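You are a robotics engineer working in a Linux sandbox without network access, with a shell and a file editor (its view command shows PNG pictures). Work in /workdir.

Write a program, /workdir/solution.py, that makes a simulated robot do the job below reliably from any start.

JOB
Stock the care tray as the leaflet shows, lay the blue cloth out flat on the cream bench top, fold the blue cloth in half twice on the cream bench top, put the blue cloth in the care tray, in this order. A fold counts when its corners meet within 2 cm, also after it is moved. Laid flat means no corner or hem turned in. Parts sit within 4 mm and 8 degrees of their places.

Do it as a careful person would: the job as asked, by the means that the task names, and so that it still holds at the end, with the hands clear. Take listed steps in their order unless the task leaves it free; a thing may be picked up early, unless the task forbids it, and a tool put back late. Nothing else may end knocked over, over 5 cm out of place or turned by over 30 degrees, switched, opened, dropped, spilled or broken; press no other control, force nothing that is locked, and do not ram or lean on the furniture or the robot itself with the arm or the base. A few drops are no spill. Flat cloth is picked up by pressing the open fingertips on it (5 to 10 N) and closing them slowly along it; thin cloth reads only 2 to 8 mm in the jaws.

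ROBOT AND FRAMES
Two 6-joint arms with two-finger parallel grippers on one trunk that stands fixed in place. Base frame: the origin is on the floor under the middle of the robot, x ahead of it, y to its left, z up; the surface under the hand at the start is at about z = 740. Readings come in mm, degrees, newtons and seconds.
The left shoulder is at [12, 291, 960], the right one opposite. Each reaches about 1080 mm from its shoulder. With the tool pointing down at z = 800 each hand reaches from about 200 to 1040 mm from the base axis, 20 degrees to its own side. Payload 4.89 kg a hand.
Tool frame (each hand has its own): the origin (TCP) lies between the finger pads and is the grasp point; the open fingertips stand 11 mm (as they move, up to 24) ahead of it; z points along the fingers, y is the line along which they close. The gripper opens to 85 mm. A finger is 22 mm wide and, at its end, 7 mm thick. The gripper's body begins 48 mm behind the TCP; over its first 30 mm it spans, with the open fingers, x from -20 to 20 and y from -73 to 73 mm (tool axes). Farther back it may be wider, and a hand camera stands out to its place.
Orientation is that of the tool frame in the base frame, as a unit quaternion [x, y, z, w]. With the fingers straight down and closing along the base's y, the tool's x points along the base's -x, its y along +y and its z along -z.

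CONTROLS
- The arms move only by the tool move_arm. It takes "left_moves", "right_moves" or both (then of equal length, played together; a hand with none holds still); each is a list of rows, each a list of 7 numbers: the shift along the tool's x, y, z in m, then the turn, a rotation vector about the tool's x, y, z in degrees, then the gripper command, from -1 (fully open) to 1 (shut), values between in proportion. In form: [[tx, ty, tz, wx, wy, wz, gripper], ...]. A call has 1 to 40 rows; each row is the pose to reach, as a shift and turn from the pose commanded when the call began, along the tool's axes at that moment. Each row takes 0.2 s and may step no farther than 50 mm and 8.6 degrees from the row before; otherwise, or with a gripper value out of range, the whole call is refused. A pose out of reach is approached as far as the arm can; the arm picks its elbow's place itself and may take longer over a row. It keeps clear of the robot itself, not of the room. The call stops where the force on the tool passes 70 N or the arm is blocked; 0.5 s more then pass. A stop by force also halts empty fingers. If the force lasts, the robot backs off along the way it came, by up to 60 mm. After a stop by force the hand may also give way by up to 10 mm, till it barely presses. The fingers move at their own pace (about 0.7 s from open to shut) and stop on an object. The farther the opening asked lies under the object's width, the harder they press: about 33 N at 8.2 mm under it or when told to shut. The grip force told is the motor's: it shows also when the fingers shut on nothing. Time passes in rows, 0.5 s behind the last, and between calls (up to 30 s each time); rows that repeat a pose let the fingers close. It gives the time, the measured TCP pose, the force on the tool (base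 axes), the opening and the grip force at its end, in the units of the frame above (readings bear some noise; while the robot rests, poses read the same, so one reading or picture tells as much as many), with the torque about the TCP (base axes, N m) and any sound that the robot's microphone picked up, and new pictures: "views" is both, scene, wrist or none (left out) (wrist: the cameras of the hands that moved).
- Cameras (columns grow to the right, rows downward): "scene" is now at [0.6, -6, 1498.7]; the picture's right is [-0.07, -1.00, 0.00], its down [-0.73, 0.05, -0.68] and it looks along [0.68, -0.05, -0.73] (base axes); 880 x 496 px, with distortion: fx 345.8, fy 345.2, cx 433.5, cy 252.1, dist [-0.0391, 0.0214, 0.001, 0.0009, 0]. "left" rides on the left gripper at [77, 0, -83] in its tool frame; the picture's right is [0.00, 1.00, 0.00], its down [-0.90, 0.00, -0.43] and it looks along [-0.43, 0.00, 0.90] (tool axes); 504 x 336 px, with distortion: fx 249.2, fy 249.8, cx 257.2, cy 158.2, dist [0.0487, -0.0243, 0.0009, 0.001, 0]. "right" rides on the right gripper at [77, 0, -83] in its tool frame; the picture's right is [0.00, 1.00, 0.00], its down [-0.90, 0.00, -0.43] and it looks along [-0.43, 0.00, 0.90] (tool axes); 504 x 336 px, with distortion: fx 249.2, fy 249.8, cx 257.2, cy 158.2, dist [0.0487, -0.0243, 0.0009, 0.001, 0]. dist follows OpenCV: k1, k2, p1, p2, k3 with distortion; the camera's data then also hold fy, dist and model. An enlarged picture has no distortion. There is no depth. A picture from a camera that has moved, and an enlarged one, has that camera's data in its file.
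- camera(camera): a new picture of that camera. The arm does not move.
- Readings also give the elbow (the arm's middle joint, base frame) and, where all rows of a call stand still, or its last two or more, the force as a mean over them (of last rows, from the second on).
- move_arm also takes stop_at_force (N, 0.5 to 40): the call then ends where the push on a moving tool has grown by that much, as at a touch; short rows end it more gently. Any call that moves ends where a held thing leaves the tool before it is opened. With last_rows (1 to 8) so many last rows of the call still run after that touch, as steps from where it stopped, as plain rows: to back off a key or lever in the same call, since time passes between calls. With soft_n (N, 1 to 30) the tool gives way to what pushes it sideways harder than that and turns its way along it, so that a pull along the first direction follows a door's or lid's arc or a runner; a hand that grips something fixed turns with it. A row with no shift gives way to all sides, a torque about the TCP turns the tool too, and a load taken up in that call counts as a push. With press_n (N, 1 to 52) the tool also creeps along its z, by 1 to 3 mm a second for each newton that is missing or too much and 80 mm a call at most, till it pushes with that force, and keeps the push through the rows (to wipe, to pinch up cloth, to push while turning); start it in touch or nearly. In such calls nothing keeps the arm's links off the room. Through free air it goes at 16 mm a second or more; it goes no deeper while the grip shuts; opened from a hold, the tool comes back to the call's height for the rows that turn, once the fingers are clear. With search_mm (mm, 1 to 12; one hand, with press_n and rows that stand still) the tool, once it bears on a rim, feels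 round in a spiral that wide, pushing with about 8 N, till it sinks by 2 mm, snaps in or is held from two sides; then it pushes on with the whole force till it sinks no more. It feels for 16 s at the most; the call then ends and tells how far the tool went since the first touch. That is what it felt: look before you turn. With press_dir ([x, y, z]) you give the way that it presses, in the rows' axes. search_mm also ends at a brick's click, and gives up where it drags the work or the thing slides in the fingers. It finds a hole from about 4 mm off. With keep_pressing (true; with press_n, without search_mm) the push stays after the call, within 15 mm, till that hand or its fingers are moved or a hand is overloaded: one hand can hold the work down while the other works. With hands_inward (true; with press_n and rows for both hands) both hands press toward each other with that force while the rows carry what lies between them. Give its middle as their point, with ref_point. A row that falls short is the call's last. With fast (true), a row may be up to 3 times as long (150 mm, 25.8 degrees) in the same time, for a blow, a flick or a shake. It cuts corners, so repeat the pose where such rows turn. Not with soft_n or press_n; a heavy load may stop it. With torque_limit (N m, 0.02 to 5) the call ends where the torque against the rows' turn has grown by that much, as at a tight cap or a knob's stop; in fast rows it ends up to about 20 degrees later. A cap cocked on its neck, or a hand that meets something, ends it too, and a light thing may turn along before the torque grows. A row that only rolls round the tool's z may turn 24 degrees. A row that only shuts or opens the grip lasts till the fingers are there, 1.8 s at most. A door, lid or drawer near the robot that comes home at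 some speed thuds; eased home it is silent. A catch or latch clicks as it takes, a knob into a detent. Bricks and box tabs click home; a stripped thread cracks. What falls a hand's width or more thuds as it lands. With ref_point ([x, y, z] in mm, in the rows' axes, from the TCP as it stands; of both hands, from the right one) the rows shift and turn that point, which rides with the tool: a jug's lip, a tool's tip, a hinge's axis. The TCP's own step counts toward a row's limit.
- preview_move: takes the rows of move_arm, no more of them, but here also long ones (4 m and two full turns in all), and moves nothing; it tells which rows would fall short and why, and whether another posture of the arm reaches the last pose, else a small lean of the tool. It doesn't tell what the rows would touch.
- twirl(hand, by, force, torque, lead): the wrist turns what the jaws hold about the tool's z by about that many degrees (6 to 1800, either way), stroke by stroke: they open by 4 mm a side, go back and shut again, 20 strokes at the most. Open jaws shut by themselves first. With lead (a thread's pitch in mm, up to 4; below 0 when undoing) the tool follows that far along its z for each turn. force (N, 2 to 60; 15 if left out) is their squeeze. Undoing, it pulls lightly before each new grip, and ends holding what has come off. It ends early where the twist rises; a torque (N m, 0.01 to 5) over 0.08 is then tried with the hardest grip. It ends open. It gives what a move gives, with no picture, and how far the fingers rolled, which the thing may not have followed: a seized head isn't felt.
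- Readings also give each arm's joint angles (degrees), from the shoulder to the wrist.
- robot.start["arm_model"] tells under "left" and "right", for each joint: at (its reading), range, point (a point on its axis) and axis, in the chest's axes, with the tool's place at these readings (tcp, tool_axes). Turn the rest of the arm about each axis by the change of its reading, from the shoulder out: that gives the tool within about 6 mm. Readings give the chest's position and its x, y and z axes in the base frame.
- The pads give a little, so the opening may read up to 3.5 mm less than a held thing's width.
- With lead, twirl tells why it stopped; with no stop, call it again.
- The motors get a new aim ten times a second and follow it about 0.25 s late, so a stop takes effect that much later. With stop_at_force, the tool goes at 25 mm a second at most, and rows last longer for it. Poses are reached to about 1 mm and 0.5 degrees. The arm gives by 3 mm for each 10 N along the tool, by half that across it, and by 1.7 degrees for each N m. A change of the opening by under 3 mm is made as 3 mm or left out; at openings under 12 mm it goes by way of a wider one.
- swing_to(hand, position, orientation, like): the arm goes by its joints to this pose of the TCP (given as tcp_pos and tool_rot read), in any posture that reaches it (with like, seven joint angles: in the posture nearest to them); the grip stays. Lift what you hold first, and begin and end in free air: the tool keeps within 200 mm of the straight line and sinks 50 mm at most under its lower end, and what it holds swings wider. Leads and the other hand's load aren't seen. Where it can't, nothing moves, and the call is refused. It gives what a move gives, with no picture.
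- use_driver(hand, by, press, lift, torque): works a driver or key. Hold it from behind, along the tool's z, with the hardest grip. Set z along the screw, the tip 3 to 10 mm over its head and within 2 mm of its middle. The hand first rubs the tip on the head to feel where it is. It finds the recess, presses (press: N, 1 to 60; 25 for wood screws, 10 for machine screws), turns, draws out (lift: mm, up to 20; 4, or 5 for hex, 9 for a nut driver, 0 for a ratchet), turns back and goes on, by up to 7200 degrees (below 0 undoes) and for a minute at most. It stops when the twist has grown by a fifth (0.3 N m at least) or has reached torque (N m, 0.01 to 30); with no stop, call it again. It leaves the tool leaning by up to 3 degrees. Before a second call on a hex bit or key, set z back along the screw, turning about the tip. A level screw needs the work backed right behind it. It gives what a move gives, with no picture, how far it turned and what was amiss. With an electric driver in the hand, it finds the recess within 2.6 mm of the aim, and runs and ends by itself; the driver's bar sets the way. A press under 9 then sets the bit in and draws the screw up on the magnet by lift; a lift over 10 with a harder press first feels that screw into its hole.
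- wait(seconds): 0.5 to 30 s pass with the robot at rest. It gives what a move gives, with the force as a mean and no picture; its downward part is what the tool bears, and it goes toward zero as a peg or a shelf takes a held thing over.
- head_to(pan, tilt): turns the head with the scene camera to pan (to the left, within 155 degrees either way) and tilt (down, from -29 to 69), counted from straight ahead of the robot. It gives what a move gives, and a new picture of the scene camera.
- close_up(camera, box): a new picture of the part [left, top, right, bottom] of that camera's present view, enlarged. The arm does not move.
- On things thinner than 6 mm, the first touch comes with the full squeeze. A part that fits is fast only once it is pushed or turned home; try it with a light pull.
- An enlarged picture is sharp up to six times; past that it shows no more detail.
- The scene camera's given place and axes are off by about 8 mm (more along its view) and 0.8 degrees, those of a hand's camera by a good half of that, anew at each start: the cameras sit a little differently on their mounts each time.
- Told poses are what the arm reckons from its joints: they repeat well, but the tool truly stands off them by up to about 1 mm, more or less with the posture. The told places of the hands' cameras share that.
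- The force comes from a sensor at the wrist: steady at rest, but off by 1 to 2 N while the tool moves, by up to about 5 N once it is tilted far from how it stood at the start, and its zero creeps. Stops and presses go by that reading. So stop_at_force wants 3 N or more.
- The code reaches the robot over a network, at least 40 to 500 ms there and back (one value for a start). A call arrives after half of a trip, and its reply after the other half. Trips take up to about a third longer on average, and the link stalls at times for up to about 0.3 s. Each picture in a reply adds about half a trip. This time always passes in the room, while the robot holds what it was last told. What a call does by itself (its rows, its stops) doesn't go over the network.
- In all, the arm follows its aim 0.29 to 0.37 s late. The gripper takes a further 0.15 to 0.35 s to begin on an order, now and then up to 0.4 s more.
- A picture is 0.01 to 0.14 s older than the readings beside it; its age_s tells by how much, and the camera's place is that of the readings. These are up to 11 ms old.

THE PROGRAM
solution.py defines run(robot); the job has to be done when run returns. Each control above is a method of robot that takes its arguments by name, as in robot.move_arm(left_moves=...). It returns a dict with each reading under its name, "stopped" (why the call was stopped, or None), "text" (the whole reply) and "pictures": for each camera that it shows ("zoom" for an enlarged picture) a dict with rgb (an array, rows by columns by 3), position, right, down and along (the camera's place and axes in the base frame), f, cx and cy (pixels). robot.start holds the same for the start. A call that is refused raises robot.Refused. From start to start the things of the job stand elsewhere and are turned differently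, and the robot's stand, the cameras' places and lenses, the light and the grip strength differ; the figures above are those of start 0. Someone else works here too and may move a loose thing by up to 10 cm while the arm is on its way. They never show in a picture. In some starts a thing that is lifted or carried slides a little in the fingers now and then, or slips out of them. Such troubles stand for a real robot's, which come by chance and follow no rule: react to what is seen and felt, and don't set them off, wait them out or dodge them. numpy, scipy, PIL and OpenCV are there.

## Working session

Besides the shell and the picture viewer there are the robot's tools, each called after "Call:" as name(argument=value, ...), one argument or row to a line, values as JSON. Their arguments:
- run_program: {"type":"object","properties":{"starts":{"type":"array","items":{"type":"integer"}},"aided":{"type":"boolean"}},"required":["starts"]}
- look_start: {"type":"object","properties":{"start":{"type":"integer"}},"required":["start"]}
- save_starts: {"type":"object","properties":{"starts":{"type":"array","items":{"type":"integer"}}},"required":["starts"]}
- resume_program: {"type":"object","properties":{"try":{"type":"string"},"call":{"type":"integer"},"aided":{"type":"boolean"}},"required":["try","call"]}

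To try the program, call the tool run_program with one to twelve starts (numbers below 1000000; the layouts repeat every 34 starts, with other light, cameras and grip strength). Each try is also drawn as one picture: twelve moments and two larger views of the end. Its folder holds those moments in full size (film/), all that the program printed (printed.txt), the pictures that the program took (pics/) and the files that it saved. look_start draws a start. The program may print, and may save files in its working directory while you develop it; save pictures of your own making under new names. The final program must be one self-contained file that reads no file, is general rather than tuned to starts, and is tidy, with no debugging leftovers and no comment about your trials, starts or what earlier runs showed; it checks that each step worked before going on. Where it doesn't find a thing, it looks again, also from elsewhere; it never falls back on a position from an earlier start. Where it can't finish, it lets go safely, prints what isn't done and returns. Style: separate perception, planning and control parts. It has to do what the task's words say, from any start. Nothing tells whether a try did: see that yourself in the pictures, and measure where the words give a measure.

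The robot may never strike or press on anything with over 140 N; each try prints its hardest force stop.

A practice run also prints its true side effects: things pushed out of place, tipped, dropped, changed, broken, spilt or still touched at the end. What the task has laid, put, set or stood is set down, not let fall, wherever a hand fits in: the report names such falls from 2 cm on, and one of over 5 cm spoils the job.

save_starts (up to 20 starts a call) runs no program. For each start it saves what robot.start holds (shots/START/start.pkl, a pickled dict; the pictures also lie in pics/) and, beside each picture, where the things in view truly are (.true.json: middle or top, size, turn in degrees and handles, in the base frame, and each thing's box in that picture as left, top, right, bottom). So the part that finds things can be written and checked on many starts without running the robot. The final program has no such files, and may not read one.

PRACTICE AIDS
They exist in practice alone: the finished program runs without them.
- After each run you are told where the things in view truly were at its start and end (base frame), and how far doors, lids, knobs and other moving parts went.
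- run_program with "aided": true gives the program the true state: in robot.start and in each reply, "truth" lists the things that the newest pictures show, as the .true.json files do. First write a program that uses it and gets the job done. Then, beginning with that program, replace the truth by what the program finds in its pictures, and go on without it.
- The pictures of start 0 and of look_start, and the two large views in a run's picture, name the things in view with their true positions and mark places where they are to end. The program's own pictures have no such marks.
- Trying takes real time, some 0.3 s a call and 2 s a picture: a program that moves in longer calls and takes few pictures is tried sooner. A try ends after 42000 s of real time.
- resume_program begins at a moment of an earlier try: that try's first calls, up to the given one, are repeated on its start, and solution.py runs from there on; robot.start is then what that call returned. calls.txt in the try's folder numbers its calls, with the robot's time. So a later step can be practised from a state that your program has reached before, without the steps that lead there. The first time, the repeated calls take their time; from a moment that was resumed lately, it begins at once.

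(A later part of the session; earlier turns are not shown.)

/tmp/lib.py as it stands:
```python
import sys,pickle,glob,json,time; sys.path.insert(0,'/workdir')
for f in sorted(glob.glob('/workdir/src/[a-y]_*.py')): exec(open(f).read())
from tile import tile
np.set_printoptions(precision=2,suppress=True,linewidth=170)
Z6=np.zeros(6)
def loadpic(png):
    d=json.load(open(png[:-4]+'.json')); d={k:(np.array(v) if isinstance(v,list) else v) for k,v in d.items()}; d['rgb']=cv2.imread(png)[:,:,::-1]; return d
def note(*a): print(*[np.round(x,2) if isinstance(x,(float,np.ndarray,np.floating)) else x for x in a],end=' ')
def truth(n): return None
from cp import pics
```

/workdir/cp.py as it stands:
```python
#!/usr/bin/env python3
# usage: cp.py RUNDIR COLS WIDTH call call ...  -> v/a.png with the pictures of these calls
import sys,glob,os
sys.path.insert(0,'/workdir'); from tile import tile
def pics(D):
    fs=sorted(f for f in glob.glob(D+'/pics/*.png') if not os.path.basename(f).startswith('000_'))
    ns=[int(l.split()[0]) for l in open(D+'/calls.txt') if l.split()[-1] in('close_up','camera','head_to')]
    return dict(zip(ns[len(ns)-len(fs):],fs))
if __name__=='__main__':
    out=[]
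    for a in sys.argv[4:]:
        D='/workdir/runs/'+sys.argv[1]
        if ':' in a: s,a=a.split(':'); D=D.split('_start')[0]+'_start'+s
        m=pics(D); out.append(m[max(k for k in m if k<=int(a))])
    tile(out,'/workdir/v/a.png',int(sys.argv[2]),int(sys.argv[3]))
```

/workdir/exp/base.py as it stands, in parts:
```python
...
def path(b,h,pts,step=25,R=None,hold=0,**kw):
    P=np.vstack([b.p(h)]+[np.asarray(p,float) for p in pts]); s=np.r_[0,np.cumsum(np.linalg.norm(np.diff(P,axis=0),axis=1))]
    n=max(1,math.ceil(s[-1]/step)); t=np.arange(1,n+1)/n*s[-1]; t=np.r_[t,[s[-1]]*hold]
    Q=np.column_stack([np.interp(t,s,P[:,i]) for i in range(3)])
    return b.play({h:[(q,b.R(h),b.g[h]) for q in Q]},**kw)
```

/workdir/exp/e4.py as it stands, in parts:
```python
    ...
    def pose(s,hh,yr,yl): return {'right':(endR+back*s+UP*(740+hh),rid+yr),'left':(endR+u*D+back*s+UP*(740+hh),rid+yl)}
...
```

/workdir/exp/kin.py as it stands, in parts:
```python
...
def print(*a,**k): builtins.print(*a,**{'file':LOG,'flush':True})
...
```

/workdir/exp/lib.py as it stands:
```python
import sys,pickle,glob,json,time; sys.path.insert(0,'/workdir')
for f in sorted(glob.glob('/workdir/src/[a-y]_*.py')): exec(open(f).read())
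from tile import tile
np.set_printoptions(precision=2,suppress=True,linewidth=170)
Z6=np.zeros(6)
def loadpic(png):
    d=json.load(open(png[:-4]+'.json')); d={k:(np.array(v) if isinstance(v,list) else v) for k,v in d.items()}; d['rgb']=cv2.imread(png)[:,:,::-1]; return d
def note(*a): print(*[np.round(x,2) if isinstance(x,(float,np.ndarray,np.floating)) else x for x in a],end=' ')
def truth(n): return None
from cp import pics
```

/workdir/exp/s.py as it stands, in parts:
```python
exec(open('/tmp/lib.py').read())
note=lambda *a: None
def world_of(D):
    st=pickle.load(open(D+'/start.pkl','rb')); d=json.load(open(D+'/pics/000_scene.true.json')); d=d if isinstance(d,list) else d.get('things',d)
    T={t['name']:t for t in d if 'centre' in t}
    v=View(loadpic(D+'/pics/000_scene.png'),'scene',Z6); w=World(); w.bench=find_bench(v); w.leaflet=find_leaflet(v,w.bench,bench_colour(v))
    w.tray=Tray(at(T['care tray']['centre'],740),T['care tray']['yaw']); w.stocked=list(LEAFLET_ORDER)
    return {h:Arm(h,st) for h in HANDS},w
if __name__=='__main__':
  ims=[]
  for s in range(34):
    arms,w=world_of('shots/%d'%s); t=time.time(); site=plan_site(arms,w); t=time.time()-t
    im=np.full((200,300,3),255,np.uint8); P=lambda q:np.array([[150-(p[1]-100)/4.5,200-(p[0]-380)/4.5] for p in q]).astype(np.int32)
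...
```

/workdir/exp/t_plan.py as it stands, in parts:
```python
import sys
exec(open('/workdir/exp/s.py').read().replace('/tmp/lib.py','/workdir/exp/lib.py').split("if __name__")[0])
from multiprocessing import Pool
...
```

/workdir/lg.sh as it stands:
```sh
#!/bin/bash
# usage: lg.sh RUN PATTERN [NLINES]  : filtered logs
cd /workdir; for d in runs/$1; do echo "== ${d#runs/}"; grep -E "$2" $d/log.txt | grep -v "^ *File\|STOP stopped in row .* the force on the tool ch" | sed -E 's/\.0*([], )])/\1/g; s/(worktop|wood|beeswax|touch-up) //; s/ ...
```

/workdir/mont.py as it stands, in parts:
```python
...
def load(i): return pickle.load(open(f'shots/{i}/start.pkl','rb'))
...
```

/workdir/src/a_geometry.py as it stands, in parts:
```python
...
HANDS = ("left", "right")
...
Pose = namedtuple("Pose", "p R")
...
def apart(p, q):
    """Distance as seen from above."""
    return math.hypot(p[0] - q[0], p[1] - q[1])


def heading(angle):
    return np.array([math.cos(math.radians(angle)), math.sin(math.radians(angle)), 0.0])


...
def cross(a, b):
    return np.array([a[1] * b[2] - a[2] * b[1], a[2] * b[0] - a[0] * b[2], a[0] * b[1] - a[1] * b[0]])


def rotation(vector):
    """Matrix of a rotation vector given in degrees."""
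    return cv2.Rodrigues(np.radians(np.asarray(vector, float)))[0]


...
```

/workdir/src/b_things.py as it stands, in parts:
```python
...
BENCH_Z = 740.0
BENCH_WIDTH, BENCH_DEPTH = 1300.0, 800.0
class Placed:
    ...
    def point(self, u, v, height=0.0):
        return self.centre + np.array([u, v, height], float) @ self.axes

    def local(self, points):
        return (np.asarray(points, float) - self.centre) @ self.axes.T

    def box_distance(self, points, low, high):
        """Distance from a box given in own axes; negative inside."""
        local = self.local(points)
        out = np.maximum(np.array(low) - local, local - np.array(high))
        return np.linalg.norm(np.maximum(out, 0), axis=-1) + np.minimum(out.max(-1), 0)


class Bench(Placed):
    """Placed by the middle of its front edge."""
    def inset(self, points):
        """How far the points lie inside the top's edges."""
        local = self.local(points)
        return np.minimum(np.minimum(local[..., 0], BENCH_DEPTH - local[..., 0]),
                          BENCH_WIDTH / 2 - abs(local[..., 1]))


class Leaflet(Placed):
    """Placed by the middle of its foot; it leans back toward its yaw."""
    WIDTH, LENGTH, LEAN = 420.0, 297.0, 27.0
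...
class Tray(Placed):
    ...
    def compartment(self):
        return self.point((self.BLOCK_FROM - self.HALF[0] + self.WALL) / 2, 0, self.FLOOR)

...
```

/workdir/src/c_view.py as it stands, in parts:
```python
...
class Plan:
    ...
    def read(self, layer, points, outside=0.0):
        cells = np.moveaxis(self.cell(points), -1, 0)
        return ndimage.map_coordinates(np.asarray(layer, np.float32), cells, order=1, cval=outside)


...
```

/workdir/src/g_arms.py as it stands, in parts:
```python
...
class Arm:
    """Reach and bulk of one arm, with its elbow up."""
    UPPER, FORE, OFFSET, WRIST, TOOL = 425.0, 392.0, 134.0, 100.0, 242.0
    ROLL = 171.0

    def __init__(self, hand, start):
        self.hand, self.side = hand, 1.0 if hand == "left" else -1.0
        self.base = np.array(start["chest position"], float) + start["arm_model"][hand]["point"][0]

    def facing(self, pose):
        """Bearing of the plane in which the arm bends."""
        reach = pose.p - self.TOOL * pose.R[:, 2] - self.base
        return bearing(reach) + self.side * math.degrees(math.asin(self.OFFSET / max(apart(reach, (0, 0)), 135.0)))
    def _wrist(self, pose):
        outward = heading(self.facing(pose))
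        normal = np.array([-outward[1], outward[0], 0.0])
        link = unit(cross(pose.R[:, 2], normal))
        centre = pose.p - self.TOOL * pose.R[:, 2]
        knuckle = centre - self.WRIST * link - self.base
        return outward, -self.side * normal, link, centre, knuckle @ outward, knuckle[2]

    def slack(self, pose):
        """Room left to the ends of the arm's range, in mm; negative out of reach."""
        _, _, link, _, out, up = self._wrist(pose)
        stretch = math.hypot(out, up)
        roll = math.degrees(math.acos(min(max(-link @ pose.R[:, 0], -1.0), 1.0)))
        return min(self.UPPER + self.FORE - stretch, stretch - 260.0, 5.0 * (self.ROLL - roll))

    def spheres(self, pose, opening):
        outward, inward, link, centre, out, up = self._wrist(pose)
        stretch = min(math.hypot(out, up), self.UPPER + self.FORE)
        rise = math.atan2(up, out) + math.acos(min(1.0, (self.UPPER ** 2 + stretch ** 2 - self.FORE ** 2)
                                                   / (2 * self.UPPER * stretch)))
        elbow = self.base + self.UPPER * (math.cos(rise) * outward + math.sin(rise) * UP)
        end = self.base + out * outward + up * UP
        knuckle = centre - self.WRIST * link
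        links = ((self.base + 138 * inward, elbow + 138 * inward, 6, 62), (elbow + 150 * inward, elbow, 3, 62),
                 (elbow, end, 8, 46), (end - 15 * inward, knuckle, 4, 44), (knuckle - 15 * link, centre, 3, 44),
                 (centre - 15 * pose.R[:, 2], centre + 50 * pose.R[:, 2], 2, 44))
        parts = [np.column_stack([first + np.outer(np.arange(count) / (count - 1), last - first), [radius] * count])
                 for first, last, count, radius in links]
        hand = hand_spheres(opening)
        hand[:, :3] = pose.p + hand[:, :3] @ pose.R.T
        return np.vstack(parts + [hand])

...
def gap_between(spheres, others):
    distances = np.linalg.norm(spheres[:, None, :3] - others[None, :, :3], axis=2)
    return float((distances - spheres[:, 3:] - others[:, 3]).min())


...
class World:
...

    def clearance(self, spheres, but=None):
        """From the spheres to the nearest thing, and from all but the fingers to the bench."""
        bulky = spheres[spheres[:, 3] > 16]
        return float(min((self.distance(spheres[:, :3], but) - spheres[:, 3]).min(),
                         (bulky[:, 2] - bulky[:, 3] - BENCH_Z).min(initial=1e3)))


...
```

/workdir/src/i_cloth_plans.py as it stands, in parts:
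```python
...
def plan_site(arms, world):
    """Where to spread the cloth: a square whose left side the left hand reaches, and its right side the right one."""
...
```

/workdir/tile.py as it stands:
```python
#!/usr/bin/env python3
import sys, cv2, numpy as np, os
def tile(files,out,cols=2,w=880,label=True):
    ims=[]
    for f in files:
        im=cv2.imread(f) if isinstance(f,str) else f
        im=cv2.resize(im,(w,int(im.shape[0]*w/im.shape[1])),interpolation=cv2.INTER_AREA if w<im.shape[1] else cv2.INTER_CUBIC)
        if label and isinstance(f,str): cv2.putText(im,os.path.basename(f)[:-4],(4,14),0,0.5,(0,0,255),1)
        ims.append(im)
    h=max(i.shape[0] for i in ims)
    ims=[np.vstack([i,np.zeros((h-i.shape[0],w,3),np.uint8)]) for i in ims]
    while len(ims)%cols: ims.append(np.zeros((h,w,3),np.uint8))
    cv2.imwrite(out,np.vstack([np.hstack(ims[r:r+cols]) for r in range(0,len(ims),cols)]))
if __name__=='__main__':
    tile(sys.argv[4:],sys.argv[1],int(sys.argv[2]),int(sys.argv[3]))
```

```bash
cd /workdir && cat > exp/worlds.py <<'P'
exec(open('/workdir/exp/s.py').read().replace('/tmp/lib.py','/workdir/exp/lib.py').split("if __name__")[0])
out=[]
for s in range(34):
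    arms,w=world_of('shots/%d'%s); site=plan_site(arms,w)
    C=w.bench.local([w.tray.point(u,v) for u in(-155,155) for v in(-112,112)]); y0=w.bench.centre[1]
    print(s,'edge x %.0f yaw %.1f ymid %.0f'%(w.bench.point(0,-y0)[0],w.bench.yaw,y0),'| tray u %.0f..%.0f y %.0f..%.0f yaw %.0f'%(C[:,0].min(),C[:,0].max(),C[:,1].min()+y0,C[:,1].max()+y0,w.tray.yaw),'comp',w.tray.compartment()[:2].round(),'| site u %.0f y %.0f yaw %.0f'%(w.bench.local(site.centre)[0],site.centre[1],site.yaw), '| leaf u %.0f y %.0f'%(w.bench.local(w.leaflet.centre)[0],w.leaflet.centre[1]))
    out.append([(t.centre,t.yaw) for t in (w.bench,w.tray,w.leaflet,site)])
pickle.dump(out,open('exp/worlds.pkl','wb'))
P
python3 exp/worlds.py; ls runs/046_start8/ | head -40; grep -n "GAP fold1" runs/046_start{0,1,4,8}/log.txt | cut -c1-60
```

```text
0 edge x 476 yaw -1.2 ymid -113 | tray u 67..306 y -406..-86 yaw -94 comp [ 660. -204.] | site u 206 y 114 yaw -1 | leaf u 493 y -172
1 edge x 479 yaw -0.5 ymid -65 | tray u 70..296 y -374..-62 yaw -90 comp [ 660. -174.] | site u 220 y 144 yaw -8 | leaf u 489 y -153
2 edge x 482 yaw 0.2 ymid 81 | tray u 51..292 y -267..55 yaw -93 comp [656. -59.] | site u 261 y 307 yaw -37 | leaf u 540 y 79
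3 edge x 488 yaw -0.5 ymid 220 | tray u 43..301 y -145..188 yaw -84 comp [655.  66.] | site u 220 y 408 yaw -38 | leaf u 426 y -16
4 edge x 488 yaw -1.2 ymid 91 | tray u 29..278 y -230..97 yaw -96 comp [645. -24.] | site u 245 y 318 yaw -39 | leaf u 474 y -24
5 edge x 483 yaw -0.8 ymid 43 | tray u 35..284 y -271..57 yaw 94 comp [ 644. -155.] | site u 254 y 303 yaw -38 | leaf u 463 y -176
6 edge x 518 yaw 0.0 ymid -20 | tray u 51..281 y -317..-3 yaw -91 comp [ 685. -114.] | site u 266 y 264 yaw -45 | leaf u 488 y -56
7 edge x 540 yaw 0.8 ymid -117 | tray u 6..247 y -406..-84 yaw -86 comp [ 667. -197.] | site u 195 y 97 yaw -7 | leaf u 467 y -190
8 edge x 529 yaw -0.5 ymid -61 | tray u 64..291 y -363..-51 yaw -91 comp [ 706. -163.] | site u 262 y 203 yaw -38 | leaf u 532 y -89
9 edge x 538 yaw 0.0 ymid 20 | tray u 55..301 y -289..35 yaw -86 comp [713. -81.] | site u 230 y 285 yaw -45 | leaf u 496 y -200
10 edge x 467 yaw 0.2 ymid 47 | tray u 58..301 y -278..46 yaw -86 comp [644. -69.] | site u 257 y 309 yaw -37 | leaf u 499 y -71
11 edge x 483 yaw -0.8 ymid 105 | tray u 52..303 y -256..73 yaw -96 comp [664. -48.] | site u 260 y 318 yaw -38 | leaf u 443 y -118
12 edge x 533 yaw -0.5 ymid -52 | tray u 49..321 y -380..-37 yaw -100 comp [ 724. -165.] | site u 257 y 202 yaw -38 | leaf u 489 y -196
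13 edge x 557 yaw -0.8 ymid 1 | tray u 40..268 y -331..-19 yaw -90 comp [ 709. -131.] | site u 261 y 247 yaw -46 | leaf u 514 y -182
14 edge x 471 yaw 0.5 ymid -115 | tray u 61..319 y -431..-98 yaw -96 comp [ 668. -217.] | site u 209 y 101 yaw 0 | leaf u 543 y -219
15 edge x 439 yaw 0.2 ymid 336 | tray u 41..312 y 35..377 yaw 81 comp [608. 162.] | site u 203 y -137 yaw 0 | leaf u 443 y 134
16 edge x 530 yaw 0.2 ymid 74 | tray u 34..275 y -284..38 yaw -93 comp [687. -76.] | site u 244 y 290 yaw -45 | leaf u 532 y -12
17 edge x 520 yaw 0.0 ymid 84 | tray u 63..319 y -234..98 yaw -96 comp [716. -22.] | site u 231 y 320 yaw -38 | leaf u 472 y -164
18 edge x 477 yaw -0.5 ymid 104 | tray u 44..297 y -232..99 yaw -85 comp [643. -22.] | site u 243 y 344 yaw -38 | leaf u 518 y -76
19 edge x 490 yaw 0.0 ymid 41 | tray u 15..275 y -264..70 yaw -97 comp [641. -51.] | site u 257 y 303 yaw -38 | leaf u 508 y -115
20 edge x 475 yaw 0.8 ymid 83 | tray u 71..312 y -257..66 yaw -86 comp [665. -47.] | site u 261 y 331 yaw -37 | leaf u 528 y 78
21 edge x 576 yaw -0.2 ymid -36 | tray u 26..262 y -367..-48 yaw -88 comp [ 717. -162.] | site u 254 y 204 yaw -45 | leaf u 433 y -238
22 edge x 486 yaw 0.0 ymid 95 | tray u 17..251 y -214..104 yaw -92 comp [622.  -9.] | site u 246 y 309 yaw -30 | leaf u 528 y -129
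23 edge x 524 yaw -1.0 ymid -1 | tray u 82..306 y -297..13 yaw -91 comp [716. -99.] | site u 250 y 279 yaw -46 | leaf u 514 y -134
24 edge x 482 yaw -1.0 ymid -5 | tray u 69..298 y -290..24 yaw -90 comp [663. -90.] | site u 264 y 276 yaw -38 | leaf u 493 y -46
25 edge x 539 yaw -0.2 ymid 30 | tray u 55..308 y -275..56 yaw -96 comp [725. -64.] | site u 232 y 290 yaw -45 | leaf u 516 y -36
26 edge x 459 yaw -0.2 ymid -1 | tray u 81..312 y -299..16 yaw -89 comp [654. -96.] | site u 259 y 270 yaw -30 | leaf u 513 y -119
27 edge x 538 yaw 0.0 ymid 145 | tray u 9..255 y -190..134 yaw 94 comp [673. -74.] | site u 256 y 348 yaw -38 | leaf u 476 y 45
28 edge x 521 yaw -1.2 ymid 48 | tray u 57..316 y -293..41 yaw -98 comp [711. -84.] | site u 254 y 282 yaw -46 | leaf u 497 y -7
29 edge x 472 yaw 0.0 ymid 78 | tray u 86..326 y -217..105 yaw -87 comp [676. -10.] | site u 234 y 356 yaw -38 | leaf u 524 y -34
30 edge x 492 yaw -0.5 ymid -106 | tray u 21..247 y -393..-81 yaw -90 comp [ 624. -192.] | site u 219 y 126 yaw -8 | leaf u 481 y -174
31 edge x 545 yaw -0.8 ymid -74 | tray u 22..275 y -355..-24 yaw -85 comp [ 687. -145.] | site u 255 y 233 yaw -46 | leaf u 541 y -189
32 edge x 478 yaw 0.0 ymid -2 | tray u 29..275 y -299..25 yaw -86 comp [627. -91.] | site u 252 y 251 yaw -30 | leaf u 516 y -166
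33 edge x 458 yaw 0.8 ymid -6 | tray u 55..281 y -318..-7 yaw -89 comp [ 627. -114.] | site u 237 y 216 yaw -14 | leaf u 483 y -71
cal.pkl
calls.txt
cl_01.npy
cl_01.png
cl_02.npy
cl_02.png
cl_03.npy
cl_03.png
cl_04.npy
cl_04.png
cl_05.npy
cl_05.png
cl_06.npy
cl_06.png
cl_07.npy
cl_07.png
cl_08.npy
cl_08.png
cl_09.npy
cl_09.png
film
film.png
gap_07.pkl
gap_08.pkl
gap_09.pkl
log.txt
pics
printed.txt
solution.py
runs/046_start0/log.txt:102:  613 #375 GAP fold1 ((20 [-14.,
runs/046_start1/log.txt:89:  517 #339 GAP fold1 ((18 [15.,7.
runs/046_start4/log.txt:107:  591 #409 GAP fold1 ((20 [-17.,
runs/046_start8/log.txt:72:  405 #284 GAP fold1 ((9 [-2.,8.,
```

```bash
cd /workdir && ls -t exp | tr '\n' ' '; echo; ls runs | cut -d_ -f1 | sort | uniq -c | awk '{printf "%s:%s ",$2,$1}'; echo; for r in 001 002 003 004 005 006 007 008 009 010 011; do for d in runs/${r}_*; do echo "== $d"; tail -3 $d/printed.txt | cut -c1-170; done; done 2>/dev/null | head -60
```

```text
worlds.pkl worlds.py w1.py _all.py _pre.py g2.py g1.py t_plan.py s.py lib.py s1.py f7.py f6.py f5.py fl2.py f4.py f3.py f1.py f2.py fl.py d5.py d4.py d3.py d2.py d1.py c1.py r2.py r1.py e8.py e7.py kin.py e6.py e5.py e4.py e3.py e2.py base.py e1.py 
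003:1 004:1 005:6 006:6 007:1 008:1 009:1 010:1 011:1 012:4 013:3 014:8 015:4 016:6 017:4 018:6 019:6 020:1 021:1 022:1 023:1 024:1 025:1 026:1 027:1 028:1 029:1 030:1 031:1 032:1 033:1 034:1 035:1 036:1 037:1 038:1 039:1 040:1 041:1 042:1 043:1 044:1 045:1 046:12 
== runs/001_*
== runs/002_*
== runs/003_start0
head pan, tilt: [0.1, 5.1]
[{'name': 'care tray', 'centre': [657.0, -250.0, 760.0], 'size': [310.0, 224.0, 40.0], 'yaw': -94.0, 'tilt': 0, 'foot_top_z': [740.0, 780.0]}, {'name': 'worktop oil bottl
['Refused', '__class__', '__copy__', '__deepcopy__', '__delattr__', '__dict__', '__dir__', '__doc__', '__eq__', '__firstlineno__', '__format__', '__ge__', '__getattr__', 
== runs/004_start0
     ([[583.0, 149.0, 1205.0], [635.0, 169.0, 1018.0], [582.0, 119.0, 893.0], [587.0, 121.0, 995.0]], 0.11, 1230.0)
 t=17.9 real=87 l [599.3, 149.0, 1220.0] F[-0.2, 0.2, -0.4] op 2.4 gf 30 r [450.0, -400.4, 1050.3] F[0.4, 0.2, 0.2] op 85.2 gf 0 
     ([[583.0, 149.0, 1205.0], [635.0, 169.0, 1018.0], [582.0, 118.0, 893.0], [587.0, 121.0, 995.0]], 0.12, 1230.0)
== runs/005_start0
left_grip_force: 0.1
laid t=70.2 real=157 l [772.6, 139.3, 1026.2] F[1.8, -1.0, -1.5] op 85.2 gf 0 r [399.8, -449.6, 1049.6] F[0.4, 0.1, 0.0] op 85.2 gf 0 
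     ([[627.0, 145.0, 760.0], [681.0, 46.0, 741.0], [677.0, 2.0, 743.0], [757.0, 72.0, 741.0]], 0.23, 807.0)
== runs/005_start1
left_grip_force: 0.1
laid t=64.9 real=208 l [778.6, 170.0, 1030.7] F[0.0, -0.9, -0.6] op 85.2 gf 0 r [400.5, -449.6, 1049.7] F[-0.3, -0.1, 0.4] op 85.2 gf 0 
     ([[929.0, 201.0, 778.0], [755.0, 152.0, 766.0], [755.0, 159.0, 746.0], [824.0, 154.0, 741.0]], 0.25, 791.0)
== runs/005_start2
lef
laid t=58.0 real=147 l [793.0, 284.1, 1040.8] F[0.3, 0.4, -0.7] op 85.2 gf 0 r [400.2, -449.6, 1049.4] F[-0.3, 0.1, 0.6] op 85.2 gf 0 
     ([[824.0, 276.0, 757.0], [786.0, 204.0, 747.0], [528.0, 271.0, 744.0], [731.0, 378.0, 741.0]], 0.39, 780.0)
== runs/005_start4
l
laid t=80.5 real=231 l [795.5, 320.3, 1044.7] F[-0.5, 0.2, 0.1] op 85.1 gf 0 r [399.9, -450.0, 1050.6] F[0.0, 0.2, -0.1] op 85.1 gf 0 
     ([[768.0, 271.0, 749.0], [650.0, 296.0, 742.0], [548.0, 334.0, 741.0], [692.0, 301.0, 741.0]], 0.29, 776.0)
== runs/005_start6
left_grip_force: 0.
laid t=69.0 real=203 l [786.4, 228.8, 1037.1] F[-0.5, -0.8, 0.1] op 85.2 gf 0 r [399.9, -449.5, 1049.4] F[-0.1, -0.5, -0.2] op 85.2 gf 0 
     ([[785.0, 172.0, 741.0], [815.0, 257.0, 761.0], [541.0, 229.0, 749.0], [827.0, 241.0, 759.0]], 0.24, 788.0)
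== runs/005_start9
left_grip_force: 0.0
laid t=74.9 real=201 l [790.8, 263.2, 1040.7] F[-0.3, -1.0, -0.3] op 85.0 gf 0 r [399.9, -450.1, 1050.1] F[0.3, 0.1, -0.2] op 85.0 gf 0 
     ([[793.0, 364.0, 756.0], [807.0, 247.0, 749.0], [543.0, 266.0, 741.0], [804.0, 233.0, 752.0]], 0.29, 781.0)
== runs/006_start0
== runs/006_start1
== runs/006_start12
== runs/006_start14
== runs/006_start26
== runs/006_start6
== runs/007_start12
== runs/008_start12
== runs/009_start12
== runs/010_start12
== runs/011_start12
```

```bash
cd /workdir && cat tile.py cp.py sh.py; python3 - <<'P'
import glob,cv2,re,sys
sys.path.insert(0,'.')
from tile import tile
ims=[]
for s in (0,1,4,6,10):
    g=sorted(glob.glob('runs/046_start%d/gap_*.pkl'%s))[0]; n=int(g[-6:-4])
    ims+= [cv2.imread('runs/046_start%d/cl_%02d.png'%(s,k)) for k in (n-1,n)]
tile(ims[0::2]+ims[1::2],'v/a.png',5,390)
P
```

```text
#!/usr/bin/env python3
import sys, cv2, numpy as np, os
def tile(files,out,cols=2,w=880,label=True):
    ims=[]
    for f in files:
        im=cv2.imread(f) if isinstance(f,str) else f
        im=cv2.resize(im,(w,int(im.shape[0]*w/im.shape[1])),interpolation=cv2.INTER_AREA if w<im.shape[1] else cv2.INTER_CUBIC)
        if label and isinstance(f,str): cv2.putText(im,os.path.basename(f)[:-4],(4,14),0,0.5,(0,0,255),1)
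        ims.append(im)
    h=max(i.shape[0] for i in ims)
    ims=[np.vstack([i,np.zeros((h-i.shape[0],w,3),np.uint8)]) for i in ims]
    while len(ims)%cols: ims.append(np.zeros((h,w,3),np.uint8))
    cv2.imwrite(out,np.vstack([np.hstack(ims[r:r+cols]) for r in range(0,len(ims),cols)]))
if __name__=='__main__':
    tile(sys.argv[4:],sys.argv[1],int(sys.argv[2]),int(sys.argv[3]))
#!/usr/bin/env python3
# usage: cp.py RUNDIR COLS WIDTH call call ...  -> v/a.png with the pictures of these calls
import sys,glob,os
sys.path.insert(0,'/workdir'); from tile import tile
def pics(D):
    fs=sorted(f for f in glob.glob(D+'/pics/*.png') if not os.path.basename(f).startswith('000_'))
    ns=[int(l.split()[0]) for l in open(D+'/calls.txt') if l.split()[-1] in('close_up','camera','head_to')]
    return dict(zip(ns[len(ns)-len(fs):],fs))
if __name__=='__main__':
    out=[]
    for a in sys.argv[4:]:
        D='/workdir/runs/'+sys.argv[1]
        if ':' in a: s,a=a.split(':'); D=D.split('_start')[0]+'_start'+s
        m=pics(D); out.append(m[max(k for k in m if k<=int(a))])
    tile(out,'/workdir/v/a.png',int(sys.argv[2]),int(sys.argv[3]))
#!/usr/bin/env python3
# usage: sh.py RUN STARTS(comma) SLICE COLS WIDTH [crop]
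import sys,glob,numpy as np,cv2
from tile import tile
n=int(sys.argv[4]); fs=[]; c=int(sys.argv[6]) if len(sys.argv)>6 else 0
for s in sys.argv[2].split(','):
    f=eval('sorted(glob.glob("runs/%s_start%s/cl_*.png"))[%s]'%(sys.argv[1],s,sys.argv[3])); ims=[cv2.imread(x) for x in f]
    if c: ims=[np.ascontiguousarray(i[c:-c,c:-c]) for i in ims]
    if ims: cv2.putText(ims[0],'S'+s,(4,ims[0].shape[0]-10),0,1.3,(0,160,0),3)
    fs+=ims+[np.zeros((480,480,3),np.uint8)]*(-len(f)%n)
tile(fs,'v/a.png',n,int(sys.argv[5]),label=False)
```

View /workdir/v/a.png

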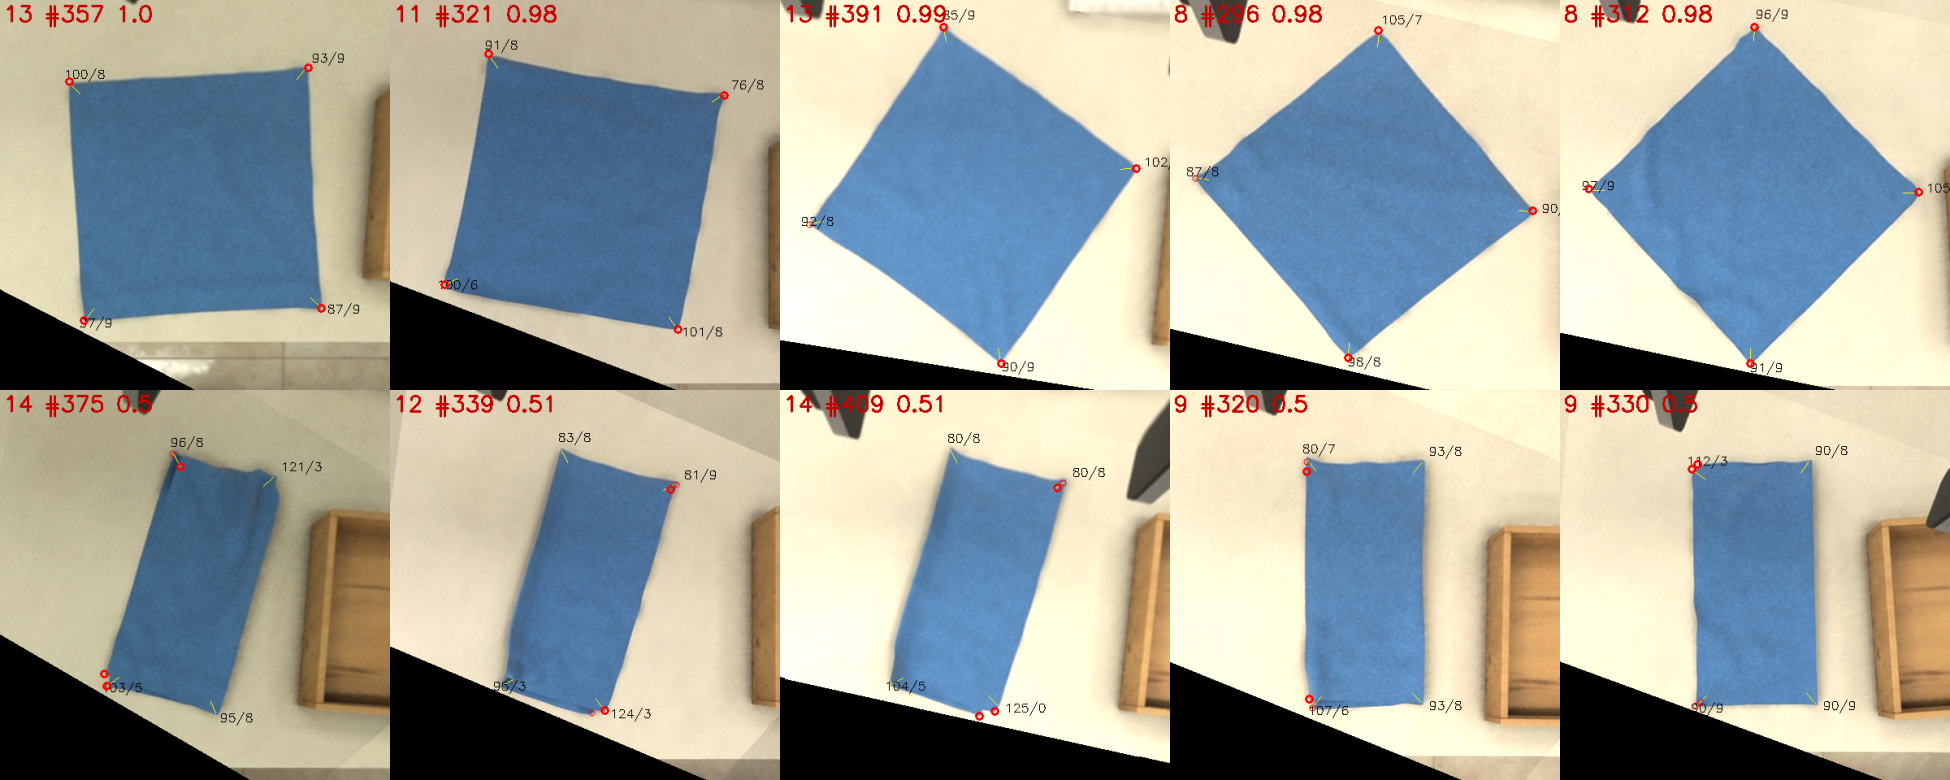

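```bash
cd /workdir && python3 - <<'P'
import re
p='src/g_arms.py'; s=open(p).read()
old=s[s.index('    def slack(self, pose):'):s.index('        elbow = self.base + self.UPPER')]
new='''    def _bend(self, out, up):
        """How far the upper arm and the forearm rise over the level, in radians."""
        stretch = min(max(math.hypot(out, up), 40.0), self.UPPER + self.FORE - 1e-6)
        return tuple(math.atan2(up, out) + way * math.acos((near ** 2 + stretch ** 2 - far ** 2) / (2 * near * stretch))
                     for way, near, far in ((1, self.UPPER, self.FORE), (-1, self.FORE, self.UPPER)))

    def slack(self, pose):
        """Room left to the ends of the arm's range, in mm; negative out of reach."""
        outward, inward, link, centre, out, up = self._wrist(pose)
        stretch = math.hypot(out, up)
        roll = math.degrees(math.acos(min(max(-link @ pose.R[:, 0], -1.0), 1.0)))
        nod = math.degrees(math.atan2(link[2], link @ outward) - self._bend(out, up)[1])
        swing = math.degrees(math.asin(min(abs(pose.R[:, 2] @ inward), 1.0)))
        return min(self.UPPER + self.FORE - stretch, stretch - self.CLOSEST, apart(centre, self.base) - 180.0,
                   5.0 * min(self.ROLL - roll, self.NOD - nod, self.SWING - swing))

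    def spheres(self, pose, opening):
        outward, inward, link, centre, out, up = self._wrist(pose)
        rise = self._bend(out, up)[0]
'''
s=s.replace(old,new).replace("    ROLL = 171.0\n","    CLOSEST, ROLL, NOD, SWING = 200.0, 171.0, 269.0, 72.0\n")
s=s.replace("(bulky[:, 2] - bulky[:, 3] - BENCH_Z).min(initial=1e3)))","(self.over_bench(bulky[:, :3]) - bulky[:, 3]).min(initial=1e3)))")
s=s.replace('''    def clearance(self, spheres, but=None):''','''    def over_bench(self, points):
        return self.bench.distance(points) if self.bench else points[:, 2] - BENCH_Z

    def clearance(self, spheres, but=None):''')
open(p,'w').write(s)
p='src/b_things.py'; s=open(p).read()
s=s.replace('''                          BENCH_WIDTH / 2 - abs(local[..., 1]))
''','''                          BENCH_WIDTH / 2 - abs(local[..., 1]))

    def distance(self, points):
        return self.box_distance(points, (0, -BENCH_WIDTH, -BENCH_Z), (BENCH_DEPTH, BENCH_WIDTH, 0))
''')
open(p,'w').write(s)
P
cat > exp/t_edge.py <<'P'
exec(open('/workdir/exp/lib.py').read())
W=pickle.load(open('exp/worlds.pkl','rb')); st=pickle.load(open('shots/0/start.pkl','rb')); arms={h:Arm(h,st) for h in HANDS}
def edge_pose(bench, point, skew, camera, tilt):
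    along, side = heading(bench.yaw + skew), camera * heading(bench.yaw + skew + 90)
    turn = rotation(bench.axes[1] * tilt); s=math.sin(math.radians(skew))
    return Pose(point + turn @ (10*s*bench.axes[1] - 24 * along - 11 * abs(s) * bench.axes[0]), turn @ np.column_stack([side, cross(along, side), along]))
def selfgap(arm,pose):
    S=arm.spheres(pose,60); return gap_between(S[:15],S[26:])
for ex in (440,480,530,575):
  b=Bench((ex,0,740),0)
  for y in (0,100,200,300,400):
    row=[]
    for skew in (-45,-30,-15,0,15,30,45):
        c=[]
        for cam in (1,-1):
            t=next((t for t in range(0,61,5) if arms['left'].slack(P:=edge_pose(b,b.point(-3,y,2),skew,cam,t))>10 and arms['left'].slack(Pose(P.p-(30,0,0),P.R))>0 and selfgap(arms['left'],P)>0),99); c.append('%2d'%t)
        row.append('/'.join(c))
    print(ex,'%3d'%y,'  '.join(row))
P
python3 exp/t_edge.py; W=220 ./lg.sh '046_*' 'GAP fold2' | grep -v == | cut -d' ' -f5-
```

```text
440   0  0/ 0   0/ 0   5/ 0  15/10  15/15  25/40  20/20
440 100  0/ 0   0/ 0  10/ 0  15/15  15/15  25/25  25/25
440 200 99/99  99/99  15/15  20/15  25/20  20/20  30/40
440 300 99/99  99/99  99/99  99/99  30/25  30/25  30/30
440 400  0/ 0  99/99  99/99  99/99  99/99  99/30  40/35
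480   0  0/ 0   0/ 0   0/ 0  10/ 5  15/10  25/25  25/25
480 100  0/ 0   0/ 0   0/ 0  15/10  15/15  25/25  30/50
480 200 20/20  15/15   0/ 0  15/ 0  20/15  20/15  30/30
480 300 99/99  99/99  99/99  20/20  25/15  25/25  25/25
480 400  0/ 0  99/99  99/99  99/99  99/99  30/25  35/30
530   0  0/ 0   0/ 0   0/ 0   5/ 0  15/10  25/25  25/25
530 100  0/ 0   0/ 0   0/ 0   5/ 0  15/10  20/20  30/40
530 200  0/ 0   0/ 0   0/ 0   5/ 0  15/10  20/15  30/30
530 300 55/55  10/10   0/ 0   0/ 0  15/ 5  25/20  25/20
530 400 25/25  60/60  15/15  15/15   0/ 0  25/15  30/25
575   0  0/ 0   0/ 0   0/ 0   0/ 0  10/ 5  25/25  30/45
575 100  0/ 0   0/ 0   0/ 0   0/ 0  10/ 5  15/15  30/30
575 200  0/ 0   0/ 0   0/ 0   0/ 0  10/ 5  20/15  30/30
575 300 30/30   0/ 0   0/ 0   0/ 0   5/ 0  20/15  25/15
575 400 40/30  20/20   0/ 0   0/ 0   0/ 0  15/ 5  25/20
39 [2,0,1,3] [[15,14,3],[-5,5,5],[32,-6,7]] sil [143,148,154,151] [140,145,129,151] 8.27 0.26
((40 [-35,19,0]) (88 [-32,81,10])) sil [154,147,251,203] [142,143,215,161] 34.9 0.36
21 [1,2,0,3] [[-19,-10,1],[-13,5,8],[-16,-6,10]] sil [143,152,149,151] [144,145,148,149] 6.08 0.27
67 [0,1,2,3] [[4,3,0],[58,-33,0],[12,4,15]] sil [153,150,165,157] [147,146,137,154] 18.9 0.29
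27 [1,2,0,3] [[18,-20,0],[0,-9,2],[4,-9,3]] sil [143,148,154,155] [141,146,141,150] 7.90 0.27
26 [0,3,1,2] [[-16,18,1],[4,2,4],[-14,13,8]] sil [144,149,147,157] [143,139,134,154] 10.1 0.27
77 [0,1,2,3] [[34,8,0],[39,-66,0],[37,-47,14]] sil [143,169,166,160] [145,138,158,142] 21.5 0.30
58 [1,2,3,0] [[-11,-3,0],[-37,-45,0],[-41,-35,3]] sil [143,184,164,147] [144,172,129,138] 26.7 0.29
25 [2,1,3,0] [[2,2,1],[22,-12,1],[4,-3,6]] sil [147,150,152,145] [146,154,140,146] 6.22 0.27
```

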